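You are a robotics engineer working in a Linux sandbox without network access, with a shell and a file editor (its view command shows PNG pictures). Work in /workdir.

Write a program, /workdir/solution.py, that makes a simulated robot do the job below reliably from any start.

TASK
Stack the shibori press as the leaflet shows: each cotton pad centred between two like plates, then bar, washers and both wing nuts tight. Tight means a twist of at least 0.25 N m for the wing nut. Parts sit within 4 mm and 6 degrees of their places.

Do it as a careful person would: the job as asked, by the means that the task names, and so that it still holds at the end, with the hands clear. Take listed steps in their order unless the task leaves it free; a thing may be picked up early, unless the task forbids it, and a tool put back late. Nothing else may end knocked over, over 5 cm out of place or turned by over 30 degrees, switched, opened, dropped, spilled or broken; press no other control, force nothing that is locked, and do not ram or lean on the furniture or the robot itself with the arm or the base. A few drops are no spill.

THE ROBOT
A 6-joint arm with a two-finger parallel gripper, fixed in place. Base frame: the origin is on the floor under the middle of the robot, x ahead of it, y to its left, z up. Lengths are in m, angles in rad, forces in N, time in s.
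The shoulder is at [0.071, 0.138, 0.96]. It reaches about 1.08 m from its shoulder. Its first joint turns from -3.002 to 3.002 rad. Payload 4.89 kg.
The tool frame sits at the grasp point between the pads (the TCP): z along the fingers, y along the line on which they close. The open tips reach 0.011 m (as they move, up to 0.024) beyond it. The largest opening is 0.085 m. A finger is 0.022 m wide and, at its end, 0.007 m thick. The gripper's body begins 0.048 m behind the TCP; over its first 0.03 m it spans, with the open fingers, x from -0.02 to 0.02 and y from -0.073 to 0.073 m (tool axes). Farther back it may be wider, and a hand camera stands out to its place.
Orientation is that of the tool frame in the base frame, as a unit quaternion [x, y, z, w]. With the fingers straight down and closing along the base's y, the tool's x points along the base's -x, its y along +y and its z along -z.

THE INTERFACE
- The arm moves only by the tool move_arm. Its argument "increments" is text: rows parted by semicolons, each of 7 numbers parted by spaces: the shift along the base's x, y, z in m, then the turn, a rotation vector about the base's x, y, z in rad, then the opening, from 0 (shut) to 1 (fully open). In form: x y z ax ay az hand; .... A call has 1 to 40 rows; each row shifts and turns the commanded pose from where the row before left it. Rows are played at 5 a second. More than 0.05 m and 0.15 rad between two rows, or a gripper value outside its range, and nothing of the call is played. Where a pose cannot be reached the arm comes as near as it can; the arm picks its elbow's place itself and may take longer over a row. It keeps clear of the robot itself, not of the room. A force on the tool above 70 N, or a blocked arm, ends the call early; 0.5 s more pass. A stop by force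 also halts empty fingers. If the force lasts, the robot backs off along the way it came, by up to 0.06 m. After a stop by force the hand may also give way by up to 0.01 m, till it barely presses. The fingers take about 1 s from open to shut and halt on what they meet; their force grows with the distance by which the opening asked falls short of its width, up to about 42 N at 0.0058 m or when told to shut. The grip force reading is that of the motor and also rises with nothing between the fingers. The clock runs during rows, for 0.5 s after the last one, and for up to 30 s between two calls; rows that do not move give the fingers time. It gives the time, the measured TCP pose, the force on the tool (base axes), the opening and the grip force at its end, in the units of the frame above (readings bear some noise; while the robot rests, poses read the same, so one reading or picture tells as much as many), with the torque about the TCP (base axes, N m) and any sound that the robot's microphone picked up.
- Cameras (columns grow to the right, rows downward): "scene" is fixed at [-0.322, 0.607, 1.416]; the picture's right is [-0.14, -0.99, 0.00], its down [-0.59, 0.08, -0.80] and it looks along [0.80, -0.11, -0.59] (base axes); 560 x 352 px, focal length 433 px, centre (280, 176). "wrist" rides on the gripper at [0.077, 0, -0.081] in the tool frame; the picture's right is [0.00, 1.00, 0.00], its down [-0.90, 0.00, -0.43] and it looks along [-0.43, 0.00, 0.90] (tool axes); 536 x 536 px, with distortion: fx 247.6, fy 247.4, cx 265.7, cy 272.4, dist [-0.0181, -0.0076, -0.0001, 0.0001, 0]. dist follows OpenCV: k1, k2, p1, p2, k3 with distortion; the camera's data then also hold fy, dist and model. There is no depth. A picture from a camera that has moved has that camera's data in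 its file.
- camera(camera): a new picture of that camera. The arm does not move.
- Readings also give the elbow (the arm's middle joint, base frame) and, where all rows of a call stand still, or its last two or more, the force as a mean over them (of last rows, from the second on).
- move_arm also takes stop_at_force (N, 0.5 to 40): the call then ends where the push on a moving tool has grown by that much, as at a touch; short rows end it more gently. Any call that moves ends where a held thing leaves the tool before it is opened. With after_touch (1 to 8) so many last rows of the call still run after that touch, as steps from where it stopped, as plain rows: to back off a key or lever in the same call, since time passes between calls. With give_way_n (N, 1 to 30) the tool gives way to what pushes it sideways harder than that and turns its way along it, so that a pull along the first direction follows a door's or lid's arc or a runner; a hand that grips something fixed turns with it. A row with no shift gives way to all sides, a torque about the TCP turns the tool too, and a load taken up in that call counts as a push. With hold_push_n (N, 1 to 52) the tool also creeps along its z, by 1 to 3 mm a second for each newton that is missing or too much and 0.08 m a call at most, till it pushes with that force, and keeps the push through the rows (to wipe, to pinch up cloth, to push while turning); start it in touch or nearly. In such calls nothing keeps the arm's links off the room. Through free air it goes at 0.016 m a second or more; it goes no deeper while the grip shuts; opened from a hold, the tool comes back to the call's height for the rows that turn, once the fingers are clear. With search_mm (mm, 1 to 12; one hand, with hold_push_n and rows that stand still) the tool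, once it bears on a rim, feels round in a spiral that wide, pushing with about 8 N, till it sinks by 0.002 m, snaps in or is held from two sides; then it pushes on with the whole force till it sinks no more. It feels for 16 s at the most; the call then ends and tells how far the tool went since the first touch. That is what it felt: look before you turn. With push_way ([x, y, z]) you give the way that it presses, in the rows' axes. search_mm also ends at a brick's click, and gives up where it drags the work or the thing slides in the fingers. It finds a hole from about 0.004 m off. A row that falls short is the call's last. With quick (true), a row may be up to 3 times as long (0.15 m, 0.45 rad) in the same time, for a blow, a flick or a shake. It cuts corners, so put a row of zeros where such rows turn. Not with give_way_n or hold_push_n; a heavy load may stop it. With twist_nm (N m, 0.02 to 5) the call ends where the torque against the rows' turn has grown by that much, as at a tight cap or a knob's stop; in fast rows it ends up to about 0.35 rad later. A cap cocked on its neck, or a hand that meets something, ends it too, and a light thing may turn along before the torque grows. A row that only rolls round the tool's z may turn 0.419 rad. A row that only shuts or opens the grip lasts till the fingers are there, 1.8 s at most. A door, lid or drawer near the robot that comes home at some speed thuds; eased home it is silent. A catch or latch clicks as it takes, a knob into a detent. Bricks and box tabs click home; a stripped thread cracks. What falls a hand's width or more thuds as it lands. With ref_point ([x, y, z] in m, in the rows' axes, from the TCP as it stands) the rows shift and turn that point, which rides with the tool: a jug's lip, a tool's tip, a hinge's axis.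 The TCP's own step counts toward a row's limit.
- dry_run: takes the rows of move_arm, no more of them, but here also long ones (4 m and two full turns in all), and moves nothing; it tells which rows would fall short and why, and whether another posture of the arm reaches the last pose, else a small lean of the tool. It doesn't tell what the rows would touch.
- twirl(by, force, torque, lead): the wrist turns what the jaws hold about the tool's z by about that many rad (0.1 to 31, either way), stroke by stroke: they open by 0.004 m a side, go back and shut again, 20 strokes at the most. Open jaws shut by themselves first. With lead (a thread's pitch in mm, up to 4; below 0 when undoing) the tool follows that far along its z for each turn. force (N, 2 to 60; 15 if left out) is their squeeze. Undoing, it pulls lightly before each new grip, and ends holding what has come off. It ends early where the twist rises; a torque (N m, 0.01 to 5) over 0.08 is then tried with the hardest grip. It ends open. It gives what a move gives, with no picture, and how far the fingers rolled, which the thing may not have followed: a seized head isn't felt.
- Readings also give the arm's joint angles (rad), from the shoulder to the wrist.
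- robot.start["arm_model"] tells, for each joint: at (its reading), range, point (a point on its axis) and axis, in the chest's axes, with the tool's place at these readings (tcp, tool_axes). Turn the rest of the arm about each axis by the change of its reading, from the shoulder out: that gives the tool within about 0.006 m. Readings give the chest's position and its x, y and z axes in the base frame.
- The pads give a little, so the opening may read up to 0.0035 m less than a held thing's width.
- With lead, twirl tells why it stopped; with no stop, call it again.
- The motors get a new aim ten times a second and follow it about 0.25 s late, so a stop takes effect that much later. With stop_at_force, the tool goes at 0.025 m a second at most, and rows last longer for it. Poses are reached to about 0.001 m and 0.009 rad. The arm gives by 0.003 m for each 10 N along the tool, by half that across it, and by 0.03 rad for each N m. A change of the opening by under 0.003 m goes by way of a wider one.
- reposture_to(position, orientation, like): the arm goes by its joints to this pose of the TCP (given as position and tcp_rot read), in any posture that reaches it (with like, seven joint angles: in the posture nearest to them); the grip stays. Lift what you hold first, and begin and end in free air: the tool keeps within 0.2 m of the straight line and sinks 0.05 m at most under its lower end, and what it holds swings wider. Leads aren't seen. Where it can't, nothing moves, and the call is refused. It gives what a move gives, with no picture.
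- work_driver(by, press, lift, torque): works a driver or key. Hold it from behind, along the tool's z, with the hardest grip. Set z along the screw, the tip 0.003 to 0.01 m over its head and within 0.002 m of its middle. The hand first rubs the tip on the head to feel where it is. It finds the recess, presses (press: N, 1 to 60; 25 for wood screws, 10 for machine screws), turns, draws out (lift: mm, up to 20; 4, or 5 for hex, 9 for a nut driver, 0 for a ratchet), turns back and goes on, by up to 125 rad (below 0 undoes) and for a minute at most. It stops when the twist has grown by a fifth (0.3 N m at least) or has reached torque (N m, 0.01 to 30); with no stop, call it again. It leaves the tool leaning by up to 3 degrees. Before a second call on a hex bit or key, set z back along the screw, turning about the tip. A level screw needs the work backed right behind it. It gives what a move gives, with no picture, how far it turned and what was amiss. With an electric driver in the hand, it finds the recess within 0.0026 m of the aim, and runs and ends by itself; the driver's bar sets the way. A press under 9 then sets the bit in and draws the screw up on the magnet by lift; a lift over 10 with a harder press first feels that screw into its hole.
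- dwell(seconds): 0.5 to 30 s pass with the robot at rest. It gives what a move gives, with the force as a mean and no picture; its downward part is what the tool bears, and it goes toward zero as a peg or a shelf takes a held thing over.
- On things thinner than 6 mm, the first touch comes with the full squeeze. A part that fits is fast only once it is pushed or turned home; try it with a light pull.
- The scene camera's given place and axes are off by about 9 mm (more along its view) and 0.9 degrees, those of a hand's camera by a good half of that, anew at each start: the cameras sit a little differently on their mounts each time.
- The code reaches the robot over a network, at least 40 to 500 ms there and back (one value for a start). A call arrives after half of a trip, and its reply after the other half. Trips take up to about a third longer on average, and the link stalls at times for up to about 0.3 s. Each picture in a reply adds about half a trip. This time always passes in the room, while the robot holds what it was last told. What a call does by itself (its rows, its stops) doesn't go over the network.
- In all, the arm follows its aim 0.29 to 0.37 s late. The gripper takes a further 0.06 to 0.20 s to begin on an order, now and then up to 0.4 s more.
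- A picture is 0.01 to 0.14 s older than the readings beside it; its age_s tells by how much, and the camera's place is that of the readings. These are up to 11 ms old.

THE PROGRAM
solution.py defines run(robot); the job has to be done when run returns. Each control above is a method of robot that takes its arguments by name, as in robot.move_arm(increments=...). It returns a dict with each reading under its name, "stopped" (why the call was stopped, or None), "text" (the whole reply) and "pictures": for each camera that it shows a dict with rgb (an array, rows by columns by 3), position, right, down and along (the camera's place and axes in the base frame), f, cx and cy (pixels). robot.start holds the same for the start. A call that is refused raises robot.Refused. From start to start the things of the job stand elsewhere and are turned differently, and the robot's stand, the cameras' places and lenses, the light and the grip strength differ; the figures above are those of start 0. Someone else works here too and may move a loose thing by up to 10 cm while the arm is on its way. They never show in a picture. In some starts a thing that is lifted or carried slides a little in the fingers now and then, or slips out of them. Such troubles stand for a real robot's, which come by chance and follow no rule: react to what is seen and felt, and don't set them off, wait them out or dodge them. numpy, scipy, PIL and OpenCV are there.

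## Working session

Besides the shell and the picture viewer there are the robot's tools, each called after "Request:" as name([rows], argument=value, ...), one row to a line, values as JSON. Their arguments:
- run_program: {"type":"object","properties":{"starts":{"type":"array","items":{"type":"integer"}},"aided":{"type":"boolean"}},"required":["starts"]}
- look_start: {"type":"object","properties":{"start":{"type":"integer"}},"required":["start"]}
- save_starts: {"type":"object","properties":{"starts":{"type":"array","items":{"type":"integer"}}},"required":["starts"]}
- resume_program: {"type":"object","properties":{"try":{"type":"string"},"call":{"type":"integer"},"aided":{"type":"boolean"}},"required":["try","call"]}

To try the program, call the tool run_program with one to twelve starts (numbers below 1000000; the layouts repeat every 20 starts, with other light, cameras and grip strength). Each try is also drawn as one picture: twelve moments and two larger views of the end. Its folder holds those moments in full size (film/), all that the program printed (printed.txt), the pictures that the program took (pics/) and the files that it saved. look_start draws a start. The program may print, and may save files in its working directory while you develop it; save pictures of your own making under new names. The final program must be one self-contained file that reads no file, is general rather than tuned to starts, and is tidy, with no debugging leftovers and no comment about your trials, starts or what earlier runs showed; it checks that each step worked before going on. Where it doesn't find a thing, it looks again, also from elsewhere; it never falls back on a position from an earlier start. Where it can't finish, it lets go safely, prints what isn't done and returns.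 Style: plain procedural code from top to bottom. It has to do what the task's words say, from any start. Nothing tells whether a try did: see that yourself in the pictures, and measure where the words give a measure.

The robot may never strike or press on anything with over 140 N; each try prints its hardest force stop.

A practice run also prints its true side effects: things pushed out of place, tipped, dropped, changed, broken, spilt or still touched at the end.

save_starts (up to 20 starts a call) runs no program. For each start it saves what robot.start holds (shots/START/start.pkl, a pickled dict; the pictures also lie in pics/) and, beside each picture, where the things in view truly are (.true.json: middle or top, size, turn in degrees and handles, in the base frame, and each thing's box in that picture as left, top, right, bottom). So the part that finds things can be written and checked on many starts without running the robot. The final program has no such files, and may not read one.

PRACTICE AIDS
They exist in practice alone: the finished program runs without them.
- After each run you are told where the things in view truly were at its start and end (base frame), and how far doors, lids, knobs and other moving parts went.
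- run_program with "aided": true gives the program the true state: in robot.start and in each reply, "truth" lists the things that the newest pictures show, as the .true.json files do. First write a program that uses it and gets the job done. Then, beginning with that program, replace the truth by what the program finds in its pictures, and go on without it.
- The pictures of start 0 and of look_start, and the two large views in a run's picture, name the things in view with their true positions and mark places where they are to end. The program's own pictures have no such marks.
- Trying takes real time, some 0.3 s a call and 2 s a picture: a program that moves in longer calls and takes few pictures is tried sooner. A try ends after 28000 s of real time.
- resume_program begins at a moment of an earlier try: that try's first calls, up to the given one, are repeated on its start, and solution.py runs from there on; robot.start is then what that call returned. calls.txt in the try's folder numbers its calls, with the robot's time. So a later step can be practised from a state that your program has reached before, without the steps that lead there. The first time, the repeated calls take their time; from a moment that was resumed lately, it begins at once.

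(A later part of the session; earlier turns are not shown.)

```bash
cd /workdir && wc -l dev/main.py && sed -n 1,480p dev/main.py
```

```text
1403 dev/main.py
"""Stacks the shibori press: plates and pads on the two rods, then bar, washers and wing nuts.

Every part is found and measured by fitting a model of its edges to the hand camera's pictures.
Lengths are in m, angles in rad. A thing's pose (p, R) is that of the middle of its underside.
"""
from functools import lru_cache
from itertools import product
from types import SimpleNamespace

import cv2
import numpy as np
from scipy import ndimage
from scipy.spatial import ConvexHull, cKDTree
from scipy.spatial.transform import Rotation

# The leaflet's order, from the bottom up: the part and its place along the press.
ROD = 0.07
ORDER = [('red', 0), ('pad', 0), ('red', 0), ('yellow', 0), ('pad', 0), ('yellow', 0),
         ('green', 0), ('pad', 0), ('green', 0), ('bar', 0),
         ('washer', -ROD), ('washer', ROD), ('nut', -ROD), ('nut', ROD)]
PLATES = ('red', 'yellow', 'green')
PLATE_LENGTH = 0.17        # as it looks from afar, with its thickness
REST_HEIGHT = 0.009        # of the rests that plates and washers are laid out on
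BOARD_HEIGHT = 0.005       # over the table
SLAB_HEIGHT = 0.022
ROD_HEIGHT = 0.15
THREAD_START = 0.014       # a nut slides this far down a rod before its thread takes
LEAD = 0.00125 / (2 * np.pi)   # of the thread, in m per rad
HUB = 0.016                # a wing nut's diameter without its wings
SNUG = 0.2                 # the twist that ends a nut's free run, in N m
STAGES = (0.07, 0.15, 0.5)     # the twists that the nuts are tightened to, one after the other
COMPLIANCE = 0.00015       # of the arm, sideways, in m per N
FULL_GAP = 0.0853
FINGER = 0.011             # half a finger's width
STEEP = 0.35               # a part that is tilted more is laid flat before it is stacked
CARRY_HEIGHT = 0.205       # of the tool over the bench

# How far a fit may shift (x, y, z) and turn (about x, y, z) a thing.
FLAT = [0.05, 0.05, 1e-5, 1e-5, 1e-5, 1.0]
LEVEL = [0.05, 0.05, 0.02, 1e-5, 1e-5, 1.0]
LOOSE = [0.05, 0.05, 0.02, 0.1, 0.1, 1.0]
FREE = [0.05, 0.05, 0.02, 0.6, 0.6, 1.0]

UP = np.array([0.0, 0.0, 1.0])
DOWN = np.diag([-1.0, 1.0, -1.0])

arm = SimpleNamespace()    # the robot, its last readings and what it holds
room = SimpleNamespace()   # what has been seen so far


# ---------------------------------------------------------------- geometry

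def turn(vector):
    return Rotation.from_rotvec(vector).as_matrix()


def rotvec(R):
    return Rotation.from_matrix(R).as_rotvec()


def wrap(angle, period=2 * np.pi):
    return (angle + period / 2) % period - period / 2


def heading(angle):
    return np.array([np.cos(angle), np.sin(angle), 0.0])


def yaw_of(R):
    return np.arctan2(R[1, 0] - R[0, 1], R[0, 0] + R[1, 1])


def tilt_of(R):
    return np.arccos(np.clip(R[2, 2], -1, 1))


def unit(v):
    return v / np.maximum(np.linalg.norm(v, axis=-1, keepdims=True), 1e-12)


def apart(a, b):
    """The level distance between two points."""
    return np.hypot(a[0] - b[0], a[1] - b[1])


def ring(radius, x=0.0, corners=32):
    a = (np.arange(corners) + 0.5) * 2 * np.pi / corners
    return np.stack([x + radius * np.cos(a), radius * np.sin(a)], 1)


def oblong(length, width, x=0.0):
    return np.array([[1, 1], [-1, 1], [-1, -1], [1, -1]]) * [length / 2, width / 2] + [x, 0]


def prism(outline, low, high):
    return np.array([[x, y, z] for z in (low, high) for x, y in outline])


def faces(corners):
    """The planes (normal, offset) that bound a convex solid."""
    return np.unique(ConvexHull(corners).equations.round(7) + 0.0, axis=0)


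def posed(planes, p, R):
    normals = planes[:, :3] @ R.T
    return np.c_[normals, planes[:, 3] - normals @ p]


def outside(planes, points):
    """About how far each point lies outside a convex solid."""
    return (points @ planes[:, :3].T + planes[:, 3]).max(1)


def hidden(planes, points, eye):
    """Which points a convex solid hides from the eye."""
    a = points @ planes[:, :3].T + planes[:, 3]
    b = planes[:, :3] @ eye + planes[:, 3]
    t = a / np.where(a == b, 1e-12, a - b)
    enter = np.where(a > 0, np.where(b > 0, 2.0, t), 0.0).max(1)
    leave = np.where((b > 0) & (a <= 0), t, 1.0).min(1)
    return enter < leave


# ---------------------------------------------------------------- the parts and the hand

def model(solids, holes, top, spacing=0.003, **facts):
    """Samples the edges of a part made of convex solids, with round holes in its top face."""
    planes = [faces(solid) for solid in solids]
    rows = []
    for k, corners in enumerate(solids):
        hull = ConvexHull(corners)
        for i, neighbours in enumerate(hull.neighbors):
            for j in neighbours[neighbours > i]:
                n1, n2 = hull.equations[[i, j], :3]
                a, b = corners[np.intersect1d(hull.simplices[i], hull.simplices[j])]
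                count = int(np.ceil(np.linalg.norm(b - a) / spacing)) if n1 @ n2 < 0.9999 else 0
                rows += [[*(a + (s + 0.5) / count * (b - a)), *unit(b - a), *n1, *n2, k] for s in range(count)]
    for x, radius in holes:
        for a in np.arange(16) * np.pi / 8:
            rows.append([*([x, 0, top] + radius * heading(a)), *heading(a + np.pi / 2), *UP, *-heading(a), -1])
    rows = np.array(rows)
    for k, solid in enumerate(planes):
        rows = rows[np.isin(rows[:, 12], (k, -1)) | (outside(solid, rows[:, :3]) > 1e-4)]
    return SimpleNamespace(solids=solids, planes=planes, holes=holes, top=top, points=rows[:, :3],
                           tangents=rows[:, 3:6], normals=rows[:, 6:12].reshape(-1, 2, 3), owner=rows[:, 12],
                           small=np.abs(rows[:, :2]).max() < 0.03, **facts)


def plate(middle, **facts):
    solids = [prism(oblong(0.1657, 0.0217), 0.0004, 0.008), prism(middle, 0.0004, 0.008)]
    return model(solids, [(-ROD, 0.005), (ROD, 0.005)], 0.008, height=0.008, tips=0.001, enough=0.5, **facts)


# The solids follow the edges as they are seen, just inside the parts' bevels.
# colour: ranges of log(red / green), log(blue / green) and log(brightness), all against the board's grey.
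# width, yaws, tips: the grip's opening, its turns against the part, the fingertips' height on the part.
# enough: the share of its edges that must show in the pictures.
WING = [(0.006, 0.0012), (0.013, 0.0045), (0.019, 0.0125), (0.0182, 0.02), (0.0114, 0.02), (0.006, 0.0105)]
WINGS = [np.array([[side * x, y, z] for x, z in WING for y in (-0.002, 0.002)]) for side in (-1, 1)]
RODS = [prism(ring(0.0038, x, 16), 0.0214, 0.1494) for x in (-ROD, ROD)]
KINDS = {
    'red': plate(np.array([[0.0447, 0], [0, 0.0288], [-0.0447, 0], [0, -0.0288]]), name='red diamond plate',
                 colour=((0.25, 2), (-0.3, 0.5), (-3, 0.5)), width=0.0488, yaws=(0.572, -0.572)),
    'yellow': plate(ring(0.0279, corners=48), name='yellow round plate',
                    colour=((-0.25, 0.25), (-3, -0.3), (-0.5, 2)), width=0.056, yaws=(0,)),
    'green': plate(oblong(0.0517, 0.0517), name='green square plate',
                   colour=((-2, -0.2), (-2, -0.03), (-1.2, 1)), width=0.052, yaws=(0,)),
    'pad': model([prism(oblong(0.0993, 0.0553), 0, 0.0137)], [], 0.0137, name='cotton pad', height=0.014,
                 colour=((-0.2, 0.04), (-0.02, 0.25), (0.14, 2)), width=0.056, yaws=(0,), tips=0.002, enough=0.55),
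    'bar': model([prism(oblong(0.1796, 0.0356), 0, 0.014)], [(-ROD, 0.005), (ROD, 0.005)], 0.014, name='bar',
                 height=0.014, colour=((0.09, 0.35), (-0.5, -0.11), (-0.8, 0.5)), width=0.036, yaws=(0,),
                 tips=0.002, enough=0.55),
    'washer': model([prism(ring(0.012), 0.0004, 0.003)], [(0, 0.0043)], 0.003, name='washer', height=0.003,
                    colour=((-0.2, 0.08), (-0.1, 0.3), (-0.9, 2)), width=0.024, yaws=np.arange(6) * np.pi / 6,
                    tips=-0.0005, enough=0.45),
    'nut': model([prism(ring(0.008, corners=24), 0, 0.01)] + WINGS, [(0, 0.0041)], 0.01, 0.0015, name='wing nut',
                 height=0.02, colour=((-0.08, 0.45), (-2, -0.25), (-1.6, 0.8)), width=0.039, yaws=(np.pi / 2,),
                 tips=0.0105, enough=0.45),
    'base': model([prism(oblong(0.1992, 0.1092), 0, 0.0214)] + RODS, [], 0.0214, 0.004, name='press base',
                  colour=((-0.2, 0.06), (-0.03, 0.3), (-0.9, 2)), enough=0.35),
    'rods': model(RODS, [], 0.0214, enough=0.45),
    'rests': model([prism(oblong(0.006, 0.05, x), 0, REST_HEIGHT) for x in (-0.054, 0.054)], [], REST_HEIGHT),
    'leaflet': model([np.array([[x, y, z] for x in (-0.26, 0.26) for y, z in ((0.19, 0), (0.36, 0.25), (0.4, 0))])],
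                     [], 0.25, 0.03),
}
ALIKE = {'pad': ('base',), 'nut': ('yellow', 'bar'), 'yellow': ('nut',)}   # other things of about the same colour


def thing(kind, p, R):
    return SimpleNamespace(kind=kind, p=np.array(p, float), R=R, support=0.0)


def swung(item, pivot, vector):
    Q = turn(vector)
    return thing(item.kind, pivot + Q @ (item.p - pivot), Q @ item.R)


def solids_of(item):
    return [posed(planes, item.p, item.R) for planes in KINDS[item.kind].planes]


def points_of(item):
    return item.p + KINDS[item.kind].points @ item.R.T


def tip_reach(gap):
    """How far the fingertips reach beyond the tool's point; they swing on arcs."""
    return 0.011 + 0.05715 * (np.sqrt(1 - (gap / 0.1143 - 0.11) ** 2) - 0.772)


def hand_corners(gap):
    """The wrist, the camera, the box opposite it, the gripper's body, and both fingers with their links."""
    tip, g = tip_reach(gap), gap / 2
    solids = [prism(oblong(0.09, 0.09), -0.3, -0.12), prism(oblong(0.038, 0.036, 0.08), -0.2, -0.078),
              prism(oblong(0.032, 0.032, -0.044), -0.2, -0.083), prism(oblong(0.04, 0.15), -0.075, -0.055)]
    finger = [(g, tip + 0.001), (g + 0.009, tip + 0.001), (g + 0.018, tip - 0.045), (g, tip - 0.045)]
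    link = [(g, tip - 0.04), (g + 0.02, tip - 0.035), (g + 0.036, tip - 0.062), (0.075, -0.07), (0, -0.07)]
    for outline, half in ((finger, 0.0125), (link, 0.021)):
        solids += [np.array([[x, side * y, z] for x in (-half, half) for y, z in outline]) for side in (-1, 1)]
    return solids


@lru_cache
def hand_faces(gap):
    return [faces(solid) for solid in hand_corners(gap)]


def hand_solids(gap, p, R):
    return [posed(planes, p, R) for planes in hand_faces(round(gap, 3))]


def surroundings():
    return [room.press, room.leaflet] + room.stack + room.loose + room.rests


def clearance(gap, p, R, things):
    """How far the hand in that pose stays from the things."""
    points, corners = np.vstack([points_of(other) for other in things]), p + np.vstack(hand_corners(gap)) @ R.T
    return min([outside(planes, points).min() for planes in hand_solids(gap, p, R)]
               + [outside(planes, corners).min() for other in things for planes in solids_of(other)])


# ---------------------------------------------------------------- moving

def note(reading):
    arm.reading = reading
    arm.p = np.array(reading['position'])
    arm.R = Rotation.from_quat(reading['tcp_rot']).as_matrix()


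def measure_arm(start):
    """Takes from the arm's model the lengths that bound its reach."""
    links = start['arm_model']
    points, across, along = np.array(links['point']), np.array(links['axis'][1]), np.array(links['tool_axes'][2])
    to_tool = np.array(links['tcp']) - points[5]
    arm.pivot = np.array(start['chest position']) + points[0]
    arm.stretch = sum(np.linalg.norm(np.cross(points[b] - points[a], across)) for a, b in ((1, 3), (3, 4))) - 0.004
    arm.side = (points[5] - points[0]) @ across
    arm.hand = to_tool @ along
    arm.knuckle = np.linalg.norm(np.cross(to_tool, along))


def hand(yaw, lean=0.0):
    """The tool pointing down, with its camera looking towards yaw."""
    return turn(yaw * UP) @ turn([0, -lean, 0]) @ DOWN


def bearing(p):
    """The hand's yaw at which the wrist joint is in the middle of its range."""
    d = p - arm.pivot
    return np.arctan2(d[1], d[0]) - np.arcsin(min(1.0, arm.side / np.hypot(d[0], d[1])))


def wrist_turn(p, R):
    return wrap(yaw_of(R @ DOWN) - bearing(p))


def reachable(p, R):
    d = p - arm.hand * R[:, 2] - arm.pivot
    out = np.sqrt(max(d[0] ** 2 + d[1] ** 2 - arm.side ** 2, 0)) - arm.knuckle
    return np.hypot(out, d[2]) < arm.stretch


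def within_reach(p, R):
    p = np.array(p, float)
    inward = unit((arm.pivot - p) * [1, 1, 0])
    while not reachable(p, R) and apart(p, arm.pivot) > 0.3:
        p += 0.004 * inward
    return p


def play(steps, rest=0, **options):
    """Plays shifts and turns, then rests; False if something stopped the arm."""
    rows = [[*step, arm.gap / FULL_GAP] for step in [*steps] + [[0] * 6] * rest]
    for first in range(0, len(rows), 40):
        text = '; '.join(' '.join('%.6f' % value for value in row) for row in rows[first:first + 40])
        note(arm.robot.move_arm(increments=text, **options))
        if arm.reading['stopped']:
            return False
    return True


def move(*poses, step=0.04, rest=1, **options):
    """Goes through the poses in straight lines, turning the way that keeps the wrist in its range."""
    p, R, steps = arm.p, arm.R, []
    for end, end_R in poses:
        begin = p
        yaws = [bearing(q) + wrist_turn(q, Q) for q, Q in ((p, R), (end, end_R))]
        leans = [rotvec(turn(-yaw * UP) @ Q @ DOWN) for yaw, Q in zip(yaws, (R, end_R))]
        swing = np.hypot(yaws[1] - yaws[0], np.linalg.norm(leans[1] - leans[0]))
        count = int(max(1, np.ceil(max(np.linalg.norm(end - begin) / step, swing / 0.135))))
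        for s in np.arange(1, count + 1) / count:
            q = begin + s * (end - begin)
            Q = turn(np.interp(s, (0, 1), yaws) * UP) @ turn(leans[0] + s * (leans[1] - leans[0])) @ DOWN
            steps.append([*(q - p), *rotvec(Q @ R.T)])
            p, R = q, Q
    return play(steps, rest, **options)


def overhead(p, R):
    """The pose over p in which the hand, and what it holds, pass over the rods."""
    hanging = -(points_of(arm.held) @ R[2]).min() if arm.held else 0.0
    height = room.level + max(CARRY_HEIGHT, ROD_HEIGHT + hanging + 0.02)
    return within_reach([p[0], p[1], max(p[2], height)], R), R


def travel(p, R):
    """Goes up, across and, feeling its way, down to the pose; False if it did not get there."""
    p = within_reach(p, R)
    above = overhead(p, R)
    if not move(overhead(arm.p, arm.R), above, rest=2):
        return False
    if above[0][2] > p[2] + 0.001:
        move((p, R), step=0.005, rest=2, stop_at_force=8)
    return np.linalg.norm(arm.p - p) < 0.01


def settle(p, R, lever=0.02, tolerance=0.0005):
    """Trims the pose until points within lever of the tool are on their marks."""
    for _ in range(5):
        shift, swing = p - arm.p, rotvec(R @ arm.R.T)
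        if np.hypot(*shift[:2]) + lever * abs(swing[2]) < tolerance and abs(shift[2]) < 0.0008:
            return
        if np.linalg.norm(shift) > 0.01 or np.linalg.norm(swing) > 0.1:
            return
        play([0.6 * np.r_[shift, swing]], rest=1)


def lower(height, step, force):
    """Goes straight down to that height; True if the tool met something on the way."""
    drop = arm.p[2] - height
    count = int(np.ceil(drop / step))
    return count > 0 and not play([[0, 0, -drop / count, 0, 0, 0]] * count, stop_at_force=force)


def fingers(gap):
    arm.gap = min(gap, FULL_GAP)
    play([], rest=3)


def gripping(kind):
    return -0.005 < arm.reading['finger_gap'] - KINDS[kind].width < 0.003


def held_part():
    return thing(arm.held.kind, arm.p + arm.R @ arm.held.p, arm.R @ arm.held.R)


def let_go():
    """Opens a little, draws back and rises until the fingers are over the rods."""
    if arm.gap == 0:
        fingers(arm.reading['finger_gap'] + 0.012)
    arm.held = None
    top = room.level + CARRY_HEIGHT
    if arm.p[2] < top:
        move((arm.p - min(0.03, top - arm.p[2]) * arm.R[:, 2], arm.R), step=0.008, rest=0)
        move(overhead(arm.p, arm.R), step=0.02)


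# ---------------------------------------------------------------- pictures

def look(camera='wrist'):
    """A new picture, with what is needed to project into it."""
    reply = arm.robot.camera(camera=camera)
    picture = reply['pictures'][camera]
    return view_of(picture, camera == 'wrist')


def view_of(picture, on_hand):
    view = SimpleNamespace(
        image=cv2.GaussianBlur(picture['rgb'].astype(np.float32), (0, 0), 0.6), on_hand=on_hand,
        eye=np.array(picture['position']), axes=np.array([picture[k] for k in ('right', 'down', 'along')]).T,
        f=np.array([picture['f'], picture.get('fy', picture['f'])]), middle=np.array([picture['cx'], picture['cy']]),
        dist=picture.get('dist', np.zeros(5)), screens=[], held=None)
    view.grey = np.median(view.image, (0, 1))
    if on_hand:
        view.screens = hand_solids(arm.reading['finger_gap'], arm.p, arm.R)[3:]
        if arm.held:
            view.held = held_part()
        uv, seen = in_sight(view, bench_grid(room.centre, (0.37, 0.13), 0.01))
        view.grey = np.median(sample(view, uv)[seen], 0) if seen.sum() > 30 else room.grey
    return view


def camera_of(view):
    """The camera's place and axes, corrected for how it really sits on the hand."""
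    if not view.on_hand:
        return view.eye, view.axes
    return view.eye + view.axes @ room.mount[:3], view.axes @ turn(room.mount[3:])


def pixels(view, points):
    eye, axes = camera_of(view)
    d = (points - eye) @ axes
    x, y = [d[..., k] / np.maximum(d[..., 2], 1e-3) for k in (0, 1)]
    k1, k2, p1, p2, k3 = view.dist
    r2 = np.minimum(x * x + y * y, 3.0)
    gain = 1 + r2 * (k1 + r2 * (k2 + r2 * k3))
    return np.stack([x * gain + 2 * p1 * x * y + p2 * (r2 + 2 * x * x),
                     y * gain + 2 * p2 * x * y + p1 * (r2 + 2 * y * y)], -1) * view.f + view.middle


def sample(view, uv):
    uv = uv.astype(np.float32)
    return cv2.remap(view.image, uv[..., 0], uv[..., 1], cv2.INTER_CUBIC, borderMode=cv2.BORDER_REPLICATE)


def in_sight(view, points, item=None, others=()):
    """The pixels of points (of the item), and which of them neither the hand nor other things hide."""
    eye, _ = camera_of(view)
    uv = pixels(view, points)
    seen = (uv >= 6).all(-1) & (uv < np.array(view.image.shape[1::-1]) - 7).all(-1)
    lifted = points + 0.002 * unit(eye - points)
    things = [other for other in (view.held, *others) if other and other is not item]
    for planes in view.screens + [planes for other in things for planes in solids_of(other)]:
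        seen[seen] = ~hidden(planes - [0, 0, 0, 0.0005], lifted[seen], eye)
    return uv, seen


def bench_grid(centre, half, cell):
    along, across = np.meshgrid(*[np.arange(-h, h, cell) for h in half])
    return centre + along[..., None] * heading(room.yaw) + across[..., None] * heading(room.yaw + np.pi / 2)


def likeness(kind, view, rgb):
    """From 0 to 1: how well colours suit that kind of part in redness, blueness and brightness."""
    tint = np.log((room.grey if view.on_hand else view.grey) + 10)
    r, g, b = np.moveaxis(np.log(np.maximum(rgb, 0) + 10) - tint, -1, 0)
    features = (r - g, b - g, g + tint[1] - np.log(view.grey[1] + 10))
    return np.array([np.clip(0.5 + np.minimum(x - low, high - x) / soft, 0, 1)
                     for x, (low, high), soft in zip(features, KINDS[kind].colour, (0.06, 0.06, 0.15))])


# ---------------------------------------------------------------- fitting models to pictures

def visible_edges(view, item, others):
    """Points and directions of the item's outlines and creases that this view should show."""
    m = KINDS[item.kind]
    eye = (camera_of(view)[0] - item.p) @ item.R
    to_eye = unit(eye - m.points)
    facing = np.einsum('nij,nj->ni', m.normals, to_eye)
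    front = facing > 0
    sharp = (m.normals[:, 0] * m.normals[:, 1]).sum(1) < 0.5
    keep = front.any(1) & (sharp | ~front.all(1)) & ((m.owner >= 0) | front[:, 0])
    for k, planes in enumerate(m.planes):
        keep &= ~((np.maximum(m.owner, 0) != k) & hidden(planes, m.points + 0.0003 * to_eye, eye))
    # The lower edge of a side that is only a pixel or two wide merges with its upper edge.
    narrow = facing.max(1) * m.top * view.f[0] / np.linalg.norm(eye - m.points, axis=1) < 3
    keep &= ~(narrow & (m.normals[:, :, 2].min(1) < -0.99))
    points = item.p + m.points[keep] @ item.R.T
    seen = in_sight(view, points, item, others)[1]
    return points[seen], m.tangents[keep][seen] @ item.R.T


def edge_offsets(view, points, tangents, reach):
    """Looks across each expected edge: its pixels per m of shift, the offset found, and a weight."""
    uv = pixels(view, points)
    slope = np.stack([pixels(view, points + 1e-4 * axis) - uv for axis in np.eye(3)], 1) / 1e-4
    along = unit(np.einsum('nk,nkj->nj', tangents, slope))
    across = along[:, ::-1] * [1, -1]
```

```bash
cd /workdir && sed -n 480,940p dev/main.py
```

```text
    across = along[:, ::-1] * [1, -1]
    steps = np.arange(-reach - 1, reach + 1.01, 0.25)
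    strips = [sample(view, (uv + k * along)[:, None] + steps[:, None] * across[:, None]) for k in (-1, 0, 1)]
    mean = sum(strips) / 3
    rise = np.linalg.norm(mean[:, 4:] - mean[:, :-4], axis=2)
    sideways = np.linalg.norm(strips[2] - strips[0], axis=2)[:, 3:-3] / 2
    a, b, c = rise[:, :-2], rise[:, 1:-1], rise[:, 2:]
    offset = steps[3:-3] + 0.125 * (a - c) / np.minimum(a - 2 * b + c, -1e-6)
    peak = (b >= a) & (b > c) & (b > 1.2 * sideways)
    offset = np.where(peak, offset, 0)
    strength = peak * b / (mean.mean((1, 2))[:, None] + 30)
    merit = strength ** 2.5 / (strength ** 2 + 0.04 ** 2) * np.exp(-0.5 * (offset / (0.6 * reach)) ** 2)
    best = np.arange(len(points)), merit.argmax(1)
    return np.einsum('nkj,nj->nk', slope, across), offset[best], strength[best] ** 2 / (strength[best] ** 2 + 0.06 ** 2)


def fit(items, views, slack, others=(), calibrate=False, reaches=(9, 7, 5, 3, 2, 2)):
    """Moves the items (and the camera on its mount) until their edges lie on those in the views."""
    n = 6 * len(items)
    prior = np.r_[np.tile(slack, len(items)), [0.01] * 3 + [0.02] * 3 if calibrate else [1e-7] * 6] ** -2.0
    moved = np.zeros(n + 6)
    for reach in reaches:
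        found = []
        for i, item in enumerate(items):
            item.support = 0.0
            for view in views:
                points, tangents = visible_edges(view, item, others)
                if len(points) < 12:
                    continue
                eye, axes = camera_of(view)
                slope, offset, weight = edge_offsets(view, points, tangents, reach)
                rows = np.zeros((len(points), n + 6))
                rows[:, 6 * i:6 * i + 6] = np.c_[slope, np.cross(points - item.p, slope)]
                rows[:, n:] = -np.c_[slope @ axes, np.cross(points - eye, slope) @ axes]
                found.append((rows, offset, weight, np.full(len(points), i)))
        if not found:
            return
        rows, offset, weight, whose = map(np.concatenate, zip(*found))
        step = np.zeros(n + 6)
        for scale in reach * np.array([0.6, 0.4, 0.25, 0.2]):
            trust = weight / (1 + ((offset - rows @ step) / scale) ** 2) ** 2
            step = np.linalg.solve(rows.T @ (trust[:, None] * rows) + np.diag(prior),
                                   rows.T @ (trust * offset) - prior * moved)
        moved += step
        room.mount = room.mount + step[n:]
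        agreement = weight * np.exp(-0.5 * ((offset - rows @ step) / 0.7) ** 2)
        for i, item in enumerate(items):
            item.p = item.p + step[6 * i:6 * i + 3]
            item.R = turn(step[6 * i + 3:6 * i + 6]) @ item.R
            item.support = agreement[whose == i].sum() / max((whose == i).sum(), 60)


def measure(item, views, heights, others):
    """The item fitted to the views: lying level at one of the heights, unless another pose suits it clearly better."""
    free = thing(item.kind, item.p, item.R)
    fit([free], views, LOOSE, others)
    eye, _ = camera_of(views[0])
    best = free
    for height in heights:
        start = min(item, free, key=lambda guess: abs(guess.p[2] - height))
        if abs(start.p[2] - height) < 0.008 and tilt_of(start.R) < STEEP:
            p = eye + (start.p - eye) * (height - eye[2]) / (start.p[2] - eye[2])
            flat = thing(item.kind, p, turn(yaw_of(start.R) * UP))
            fit([flat], views, FLAT, others)
            if flat.support > best.support * (0.8 if best is free else 1):
                best = flat
    return best


def on_a_rod(item):
    """Whether a rod would pass through the item where it has no hole."""
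    for x in (-ROD, ROD) if room.press and item.kind != 'base' else ():
        rod = room.press.p + room.press.R @ [x, 0, 0]
        point = np.r_[rod[:2], item.p[2] + KINDS[item.kind].top / 2]
        holes = [item.p + item.R @ [hole, 0, 0] for hole, _ in KINDS[item.kind].holes]
        inside = any(outside(planes, point[None])[0] < 0 for planes in solids_of(item))
        if inside and point[2] < rod[2] + ROD_HEIGHT and all(apart(hole, rod) > 0.006 for hole in holes):
            return True
    return False


def confirmed(item, views, others=()):
    """Whether the fitted item shows enough of its edges and its own colour, and could lie there."""
    m = KINDS[item.kind]
    if item.support < m.enough or item.kind in ('base', 'rods'):
        return item.support >= m.enough
    rim = m.points[(m.owner >= 0) & (np.abs(m.points[:, 2] - m.top) < 1e-4)]
    face = item.p + np.vstack([rim * [k, k, 1] for k in (0.75, 0.5, 0.25)[:1 if m.small else 3]]) @ item.R.T
    shares = []
    for view in views:
        uv, seen = in_sight(view, face, item, others)
        shares += list(likeness(item.kind, view, sample(view, uv[None])[0])[:2].prod(0)[seen])
    return len(shares) > 0 and np.mean(shares) > 0.4 and not on_a_rod(item)


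def edge_field(image):
    """The edges' doubled direction, which is the same from dark to light and back, and their energy."""
    gx, gy = [cv2.Sobel(image, cv2.CV_32F, *d, scale=1 / 8).reshape(*image.shape[:2], -1) for d in ((1, 0), (0, 1))]
    return np.dstack([(gx * gx - gy * gy).sum(2), (2 * gx * gy).sum(2)]), (gx * gx + gy * gy).sum(2)[..., None]


def stencil(kind, yaw, cell):
    """The part from above: its edge field, and its face against its surroundings."""
    m = KINDS[kind]
    n = int(np.linalg.norm(m.points[:, :2], axis=1).max() / cell) + 5
    fine = np.zeros((8 * n + 4, 8 * n + 4), np.float32)
    shapes = [(solid, 1) for solid in m.solids] + [(prism(ring(r, x), 0, 0), 0) for x, r in m.holes]
    for corners, value in shapes:
        outline = np.round((corners @ turn(yaw * UP).T)[:, :2] / cell * 4 + 4 * n + 1.5).astype(np.int32)
        cv2.fillConvexPoly(fine, cv2.convexHull(outline), value)
    face = cv2.resize(fine, (2 * n + 1, 2 * n + 1), interpolation=cv2.INTER_AREA)
    field, energy = edge_field(cv2.GaussianBlur(face, (0, 0), 0.8))
    size = np.sqrt(energy) + 1e-6
    border = cv2.dilate(face, np.ones((7, 7))) - face
    contrast = 0 if kind in ('washer', 'base') else 0.4
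    return np.dstack([field / size / size.sum(), 0.7 * face / face.sum() - contrast * border / border.sum()])


def search(kind, views, centre, half, count, others=()):
    """The likeliest poses of a part lying level with centre, from the views merged into one map."""
    m = KINDS[kind]
    cell = 0.0012 if m.small else 0.0025
    grid = bench_grid(centre + m.top * UP, half, cell)
    total, weights = np.zeros(grid.shape), np.full((*grid.shape[:2], 1), 1e-3)
    for view in views:
        uv, seen = in_sight(view, grid, None, others)
        rgb = sample(view, uv)
        field, energy = edge_field(np.log(np.maximum(rgb, 0) + 30))
        ray = camera_of(view)[0] - grid
        weight = cv2.erode(seen.astype(np.float32), np.ones((3, 3))) * (0.3 * ray[..., 2] / (ray * ray).sum(2)) ** 3
        total += weight[..., None] * np.dstack([field / (energy + 0.02 ** 2), likeness(kind, view, rgb).prod(0)])
        weights += weight[..., None]
    n = len(stencil(kind, 0, cell)) // 2
    merged = np.pad(total / weights, ((n, n), (n, n), (0, 0))).astype(np.float32)
    yaws = np.linspace(0, np.pi, {'washer': 1, 'nut': 18}.get(kind, 48), endpoint=False)
    scores = np.array([cv2.matchTemplate(merged, stencil(kind, yaw, cell).astype(np.float32), cv2.TM_CCORR)
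                       for yaw in yaws])
    best, found = scores.max(0), []
    for _ in range(count):
        at = np.unravel_index(best.argmax(), best.shape)
        yaw = room.yaw + yaws[scores[:, at[0], at[1]].argmax()]
        found.append(thing(kind, grid[at] - m.top * UP, turn(yaw * UP)))
        best[np.linalg.norm(grid - grid[at], axis=2) < (0.015 if m.small else 0.035)] = -1
    return found


def candidates(goal, view, reach, others, guesses=()):
    """Fits of a part at or near where it should be, the best first; lying as expected counts in a fit's favour."""
    guesses = [goal, *guesses] + search(goal.kind, [view], goal.p, (reach, reach), 2)
    found = [measure(guess, [view], [goal.p[2]], others) for guess in guesses]
    for item in found:
        item.support += (0.15 if KINDS[item.kind].small else 0.05) * in_place(item, goal)
    return sorted(found, key=lambda item: -item.support)


def in_place(item, goal):
    swing = 0 if KINDS[item.kind].small else wrap(yaw_of(item.R) - yaw_of(goal.R), np.pi)
    lean = np.arccos(min(1.0, item.R[:, 2] @ goal.R[:, 2]))
    return (apart(item.p, goal.p) < 0.0025 and abs(item.p[2] - goal.p[2]) < 0.0035 and abs(swing) < 0.05
            and lean < (0.25 if KINDS[item.kind].small else 0.07))


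def detect(kind, views, count, levels, slack):
    """Up to count loose parts of that kind on the bench, the best seen first."""
    others = [room.press] + room.stack if room.press and kind != 'base' else room.stack
    guesses = [guess for level in levels
               for guess in search(kind, views, room.centre + level * UP, (0.55, 0.3), count + 1)]
    for guess in guesses:
        fit([guess], views, slack, others, reaches=(6, 4, 3, 2, 2))
    found = []
    for guess in sorted(guesses, key=lambda item: -item.support):
        known = [item for item in found + room.stack if item.kind == kind]
        if all(np.linalg.norm(guess.p - item.p) > 0.012 for item in known) and confirmed(guess, views, others):
            found.append(guess)
    return found[:count]


# ---------------------------------------------------------------- finding things

def view_from(target, height, yaw, lean=0.0, ahead=0.04):
    """A picture of the target with the camera that high over the bench."""
    R = hand(yaw, lean)
    eye = np.array([target[0], target[1], room.level + height]) - (ahead + height * np.tan(lean)) * heading(yaw)
    travel(eye - R @ arm.eye, R)
    return look()


def frame_bench(points):
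    """Lays the bench's middle and long direction through the plates; its left is room.yaw + pi."""
    along = np.linalg.svd(points[:, :2] - points[:, :2].mean(0))[2][0]
    room.yaw = bearing(points.mean(0)) - np.pi / 2
    room.yaw += wrap(np.arctan2(along[1], along[0]) - room.yaw, np.pi)
    axes = turn(room.yaw * UP)
    room.level = np.median(points[:, 2]) - REST_HEIGHT
    room.centre = axes @ ((points @ axes).min(0) + (points @ axes).max(0)) / 2
    room.centre[2] = room.level


def plates_from_afar(view):
    """Rough places of the plates in the scene picture; their length tells how far away they are."""
    blobs = []
    for kind in PLATES:
        count, labels = cv2.connectedComponents((likeness(kind, view, view.image).prod(0) > 0.5).astype(np.uint8))
        areas = np.bincount(labels.ravel())
        for label in sorted(range(1, count), key=lambda k: -areas[k])[:2]:
            uv = np.argwhere(labels == label)[:, ::-1]
            rays = np.c_[(uv - view.middle) / view.f, np.ones(len(uv))] @ view.axes.T
            rays /= -rays[:, 2:]
            width, length = sorted(cv2.minAreaRect(rays[:, :2].astype(np.float32))[1])
            if len(uv) > 120 and 1.8 * width < length < 4 * width:
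                blobs.append((rays.mean(0), PLATE_LENGTH / length))
    drop = np.median([own for _, own in blobs]) if blobs else 0
    return np.array([view.eye + drop * ray for ray, own in blobs if abs(own - drop) < 0.2 * drop])


def find_bench():
    """Finds the plates in the scene picture, swinging the arm aside if it hides them."""
    for swing in (0.0, 0.4, -0.8, 1.2):
        if swing:
            aside = turn(swing * UP)
            move((arm.pivot + aside @ (arm.p - arm.pivot), aside @ arm.R))
        points = plates_from_afar(look('scene'))
        if len(points) >= 3 and np.ptp(points, axis=0).max() > 0.25:
            frame_bench(points - KINDS['red'].top * UP)
            return
    raise RuntimeError('the plates are not in sight')


def calibrate():
    """Looks at the plates from many sides to learn how the camera sits on the hand; returns the views."""
    out = room.yaw + np.pi / 2
    for swing in (0.0, 0.5, -0.5):
        views = [view_from(room.centre, 0.42, out + swing)]
        room.grey = views[0].grey
        plates = [item for kind in PLATES for item in detect(kind, views, 2, [REST_HEIGHT], LEVEL)]
        if len(plates) >= 5:
            break
    else:
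        raise RuntimeError('the plates are not in sight')
    frame_bench(np.array([item.p for item in plates]))
    out = room.yaw + np.pi / 2
    for along, swing, lean in ((-0.25, 0, 0), (-0.23, 0.6, 0), (-0.23, 1.4, 0), (-0.22, -1.4, 0.35), (0, 0, -0.3),
                               (0.25, 0, 0), (0.23, -1.4, 0), (0.22, 1.4, 0.35)):
        views.append(view_from(room.centre + along * heading(room.yaw), 0.3 - 0.05 * lean, out + swing, lean))
        fit(plates, views, LEVEL, calibrate=True, reaches=(12, 9, 6, 4, 2))
    frame_bench(np.array([item.p for item in plates]))
    plates = [item for kind in PLATES for item in detect(kind, views, 2, [REST_HEIGHT], LEVEL)]
    if len(plates) < 4:
        raise RuntimeError('the hand camera could not be calibrated')
    fit(plates, views, LEVEL, calibrate=True, reaches=(3, 2, 2))
    frame_bench(np.array([item.p for item in plates]))
    return views


def sweep(round_number):
    """New pictures of the whole bench, from other places in each round."""
    out = room.yaw + np.pi / 2
    swing = (0.0, 0.9, -0.9)[round_number % 3]
    views = []
    for across, height, yaw, order in ((-0.05, 0.3, out + swing, 1), (0.08, 0.34, out - 0.5 - swing, -1)):
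        for along in (-0.32, 0.0, 0.32)[::order]:
            target = room.centre + along * heading(room.yaw) + across * heading(out)
            views.append(view_from(target, height, yaw))
    return views


def find_press(views, riders):
    """Finds the base in the views, or in new ones, and measures its rods from three sides; the riders move with it."""
    for round_number in range(4):
        for press in detect('base', views, 1, [0.0], FLAT):
            side = bearing(press.p) + wrap(yaw_of(press.R) + np.pi / 2 - bearing(press.p), np.pi)
            close = [view_from(press.p, 0.285, side + swing, ahead=0.07) for swing in (-1.0, 0.0, 1.0)]
            fit([press], close, FLAT, reaches=(5, 3, 2))
            rods = thing('rods', press.p, press.R)
            fit([rods], close, FLAT, reaches=(3, 2, 2))
            if confirmed(press, close) and confirmed(rods, close):
                yaw = yaw_of(room.press.R) if room.press else room.yaw
                press.p, press.R = rods.p, turn((yaw + wrap(yaw_of(rods.R) - yaw, np.pi)) * UP)
                for item in riders:
                    shift = press.R @ room.press.R.T
                    item.p, item.R = press.p + shift @ (item.p - room.press.p), shift @ item.R
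                room.press = press
                return
        views = sweep(round_number)
    raise RuntimeError('the press base was not found')


def press_unmoved(view, riders):
    """Whether the view shows the base where it was measured."""
    press = thing('base', room.press.p, room.press.R)
    fit([press], [view], FLAT, riders, reaches=(5, 3, 2, 2))
    swing = wrap(yaw_of(press.R) - yaw_of(room.press.R))
    return press.support > 0.25 and apart(press.p, room.press.p) < 0.002 and abs(swing) < 0.025


def still_to_do():
    return [kind for kind, _ in ORDER[len(room.stack):]]


def take_stock(views):
    """Finds the parts as they are laid out, and from them the rests and the leaflet's stand."""
    for kind in dict.fromkeys(still_to_do()):
        level = REST_HEIGHT if kind in PLATES + ('washer',) else 0.0
        room.loose += detect(kind, views, still_to_do().count(kind), [level], FLAT)
    room.loose.sort(key=lambda item: apart(item.p, room.press.p))
    room.rests = [thing('rests', item.p - REST_HEIGHT * UP, item.R) for item in room.loose if item.kind in PLATES]
    room.leaflet = thing('leaflet', room.centre, turn(room.yaw * UP))


def resting_heights():
    """Where a part can lie level: on the table, the board, the rests, the base or the stack."""
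    return [room.level + height for height in (-BOARD_HEIGHT, 0, REST_HEIGHT, SLAB_HEIGHT)] + [
        place_of(len(room.stack)).p[2]]


def lumps(kind, views, centre, half, cell):
    """The lumps of space, biggest first, that have the kind's colour from every side and are no known thing."""
    centre = np.r_[centre[:2], room.level]
    grid = bench_grid(centre, half, cell)[:, :, None] + np.arange(0, 0.16, cell)[:, None] * UP
    known = [room.press, room.leaflet] + room.stack + room.loose
    # A pixel is marked 2 if it has the colour, 0 if not, and 1 if it glares or shows a known thing of that colour.
    marks = []
    for view in views:
        eye, axes = camera_of(view)
        glare = (kind != 'pad') & (view.image.min(2) > 1.1 * view.grey.max())
        mark = np.maximum(2 * (likeness(kind, view, view.image).prod(0) > 0.5), glare).astype(np.uint8)
        mark = cv2.dilate(mark, np.ones((3, 3)))
        for other in known:
            if other.kind in (kind, *ALIKE.get(kind, ())) and (other.p - eye) @ axes[:, 2] > 0.12:
                for solid in KINDS[other.kind].solids:
                    outline = cv2.convexHull(pixels(view, other.p + solid @ other.R.T).astype(np.int32))
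                    cv2.polylines(cv2.fillConvexPoly(mark, outline, 1), [outline], True, 1, 7)
        u, v = np.moveaxis(np.clip(pixels(view, grid) + 0.5, 0, np.array(mark.shape[::-1]) - 1).astype(int), -1, 0)
        marks.append(mark[v, u])
    likely = (np.array(marks) == 2).sum(0) >= 2
    likely[likely] = outside(solids_of(room.leaflet)[0], grid[likely]) > 0.015
    votes = np.zeros(likely.shape)
    for view, mark in zip(views, marks):
        votes[likely] += np.array([-2, 0, 1])[mark[likely]] * in_sight(view, grid[likely], None, known)[1]
    labels, _ = ndimage.label(votes >= 2, np.ones((3, 3, 3)))
    sizes = np.bincount(labels.ravel())[1:]
    return [grid[labels == 1 + k] for k in np.argsort(-sizes)[:3] if sizes[k] * cell ** 3 > 5e-7]


def tumbled(kind, points):
    """Poses of a part that fills those points, rolled any way."""
    if kind == 'nut':
        directions, rolls = [heading(a) for a in np.arange(12) * np.pi / 6], (0.6, 1.57, 2.1, 2.8)
    else:
        directions = np.linalg.svd(points - points.mean(0), full_matrices=False)[2][:1]
        rolls = np.arange(-1.4, 1.6, 0.35)
    poses = []
    for along, roll in product(directions, rolls):
        across = unit(np.cross(UP, along))
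        R = np.array([along, across, np.cross(along, across)]).T @ turn([roll, 0, 0])
        poses.append(thing(kind, points.mean(0) - 0.45 * KINDS[kind].height * R[:, 2], R))
    return poses


def identify(kind, views, spot, hints):
    """A part of that kind, not known yet, that the views show lying any way up near the spot; or None."""
    known = [room.press] + room.stack + room.loose
    guesses = list(hints)
    for height in resting_heights()[1:]:
        guesses += search(kind, views, np.r_[spot[:2], height], (0.14, 0.14), 2, known)
    for points in lumps(kind, views, spot, (0.14, 0.14), 0.003)[:2] if kind != 'washer' else ():
        guesses += tumbled(kind, points)
    for guess in guesses:
        fit([guess], views, FREE, known)
    # A part that leans is often matched along one edge only, so it is also tried rolled about its edges.
    m, best = KINDS[kind], []
    for guess in sorted(guesses, key=lambda item: -item.support):
        if guess.support < 0.7 and not m.small and all(apart(guess.p, other.p) > 0.01 for other in best):
            best.append(guess)
    for guess, side, roll in product(best[:3], (-1, 1), (-1.2, -0.8, -0.4, 0.4, 0.8, 1.2)):
        guesses.append(swung(guess, guess.p + guess.R @ [0, side * m.width / 2, m.top], roll * guess.R[:, 0]))
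        fit(guesses[-1:], views, FREE, known)
    for guess in sorted(guesses, key=lambda item: -item.support)[:6]:
        item = measure(guess, views, resting_heights(), known)
        if confirmed(item, views, known) and is_new(item):
            return item
    return None


def examine(kind, spot, hints, round_number):
    """Looks at a spot from four sides, again if a tilted part lies well off it, and notes the part that it finds."""
    arm.gap = FULL_GAP
    out = room.yaw + np.pi / 2 + (0.0, 0.25, -0.25)[round_number % 3]
    for _ in range(2):
        views = [view_from(spot, 0.29, out + swing, ahead=ahead)
                 for swing, ahead in ((0, 0.0), (1.3, 0.17), (0, 0.17), (-1.3, 0.17))]
        item = identify(kind, views, spot, hints)
        if not item or tilt_of(item.R) < STEEP or apart(item.p, spot) < 0.06:
            break
        spot, hints = item.p, [item]
    if item:
        room.loose.insert(0, item)


def is_new(item):
    """Whether the item is none of the known parts, and lies neither in one of them nor in the table."""
    points = points_of(item)
    return points[:, 2].min() > room.level - BOARD_HEIGHT - 0.004 and not any(
        other.kind == item.kind and np.linalg.norm(item.p - other.p) < 0.006
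        or any(outside(planes, points).min() < -0.0035 for planes in solids_of(other))
        for other in [room.press] + room.stack + room.loose)


def find_again(kind, round_number):
    """Looks the bench over for a part of that kind that has moved or fallen, and notes what else has moved."""
    arm.gap = FULL_GAP
    views = sweep(round_number)
    if not press_unmoved(views[1], room.stack):
        find_press(views, room.stack)
    seen = [item for sort in dict.fromkeys(still_to_do())
            for item in detect(sort, views, still_to_do().count(sort), [0.0, REST_HEIGHT], LOOSE)]
    room.loose = [old for old in room.loose if tilt_of(old.R) > STEEP
                  or any(item.kind == old.kind and apart(item.p, old.p) < 0.006 for item in seen)]
    strays = [item for item in seen if is_new(item)]
    room.loose += [item for item in strays if item.kind != kind]
    strays = [item for item in strays if item.kind == kind]
    coloured = lumps(kind, views, room.centre, (0.55, 0.3), 0.006) if kind != 'washer' else []
    examined = []
    for spot in [item.p for item in strays] + [points.mean(0) for points in coloured] + [room.press.p]:
        if missing(kind) and all(apart(spot, other) > 0.06 for other in examined):
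            examined.append(spot)
            examine(kind, spot, [item for item in strays if apart(item.p, spot) < 0.1], round_number)


def missing(kind):
    return sum(item.kind == kind for item in room.loose) < still_to_do().count(kind)


# ---------------------------------------------------------------- picking up

def floor_under(item):
    """The height of the board, or of the table if the item has left the board."""
    on_board = points_of(item)[:, 2].min() > room.level - BOARD_HEIGHT / 2
    return room.level if on_board else room.level - BOARD_HEIGHT


def grip_pose(item, shift):
    """The square grip on the item that is in reach, keeps clearest of other things and turns the wrist least."""
    m = KINDS[item.kind]
    level = turn(yaw_of(item.R) * UP) if tilt_of(item.R) < (0.15 if m.small else 0.03) else item.R
    options = []
    for yaw, half, aside in product(m.yaws, (0, np.pi), (0, -0.006, 0.006) if m.small else (0,)):
        R = level @ hand(yaw + half)
        sag = FINGER * abs(R[2, 0]) + (m.width / 2 + 0.012) * abs(R[2, 1])
        tips = max(m.tips, floor_under(item) + 0.0007 + sag - item.p[2])
        p = item.p + (tips + tip_reach(m.width)) * level[:, 2] + (shift + aside) * R[:, 0]
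        wrist = abs(wrist_turn(p, R))
        if wrist > 2.6:
            continue
        if apart(p, arm.p) < 0.03:
            wrist += 2 * np.linalg.norm(rotvec(R @ arm.R.T))
        for spare in (0.014, 0.008):
            room_left = clearance(m.width + spare, p + 0.005 * UP, R, surroundings())
            cost = wrist + 1000 * max(0.003 - room_left, 0) + 300 * (abs(aside) + tips - spare)
            options.append((cost + 100 * (not reachable(p, R)), p, R, m.width + spare))
    return min(options, key=lambda option: option[0])[1:]
```

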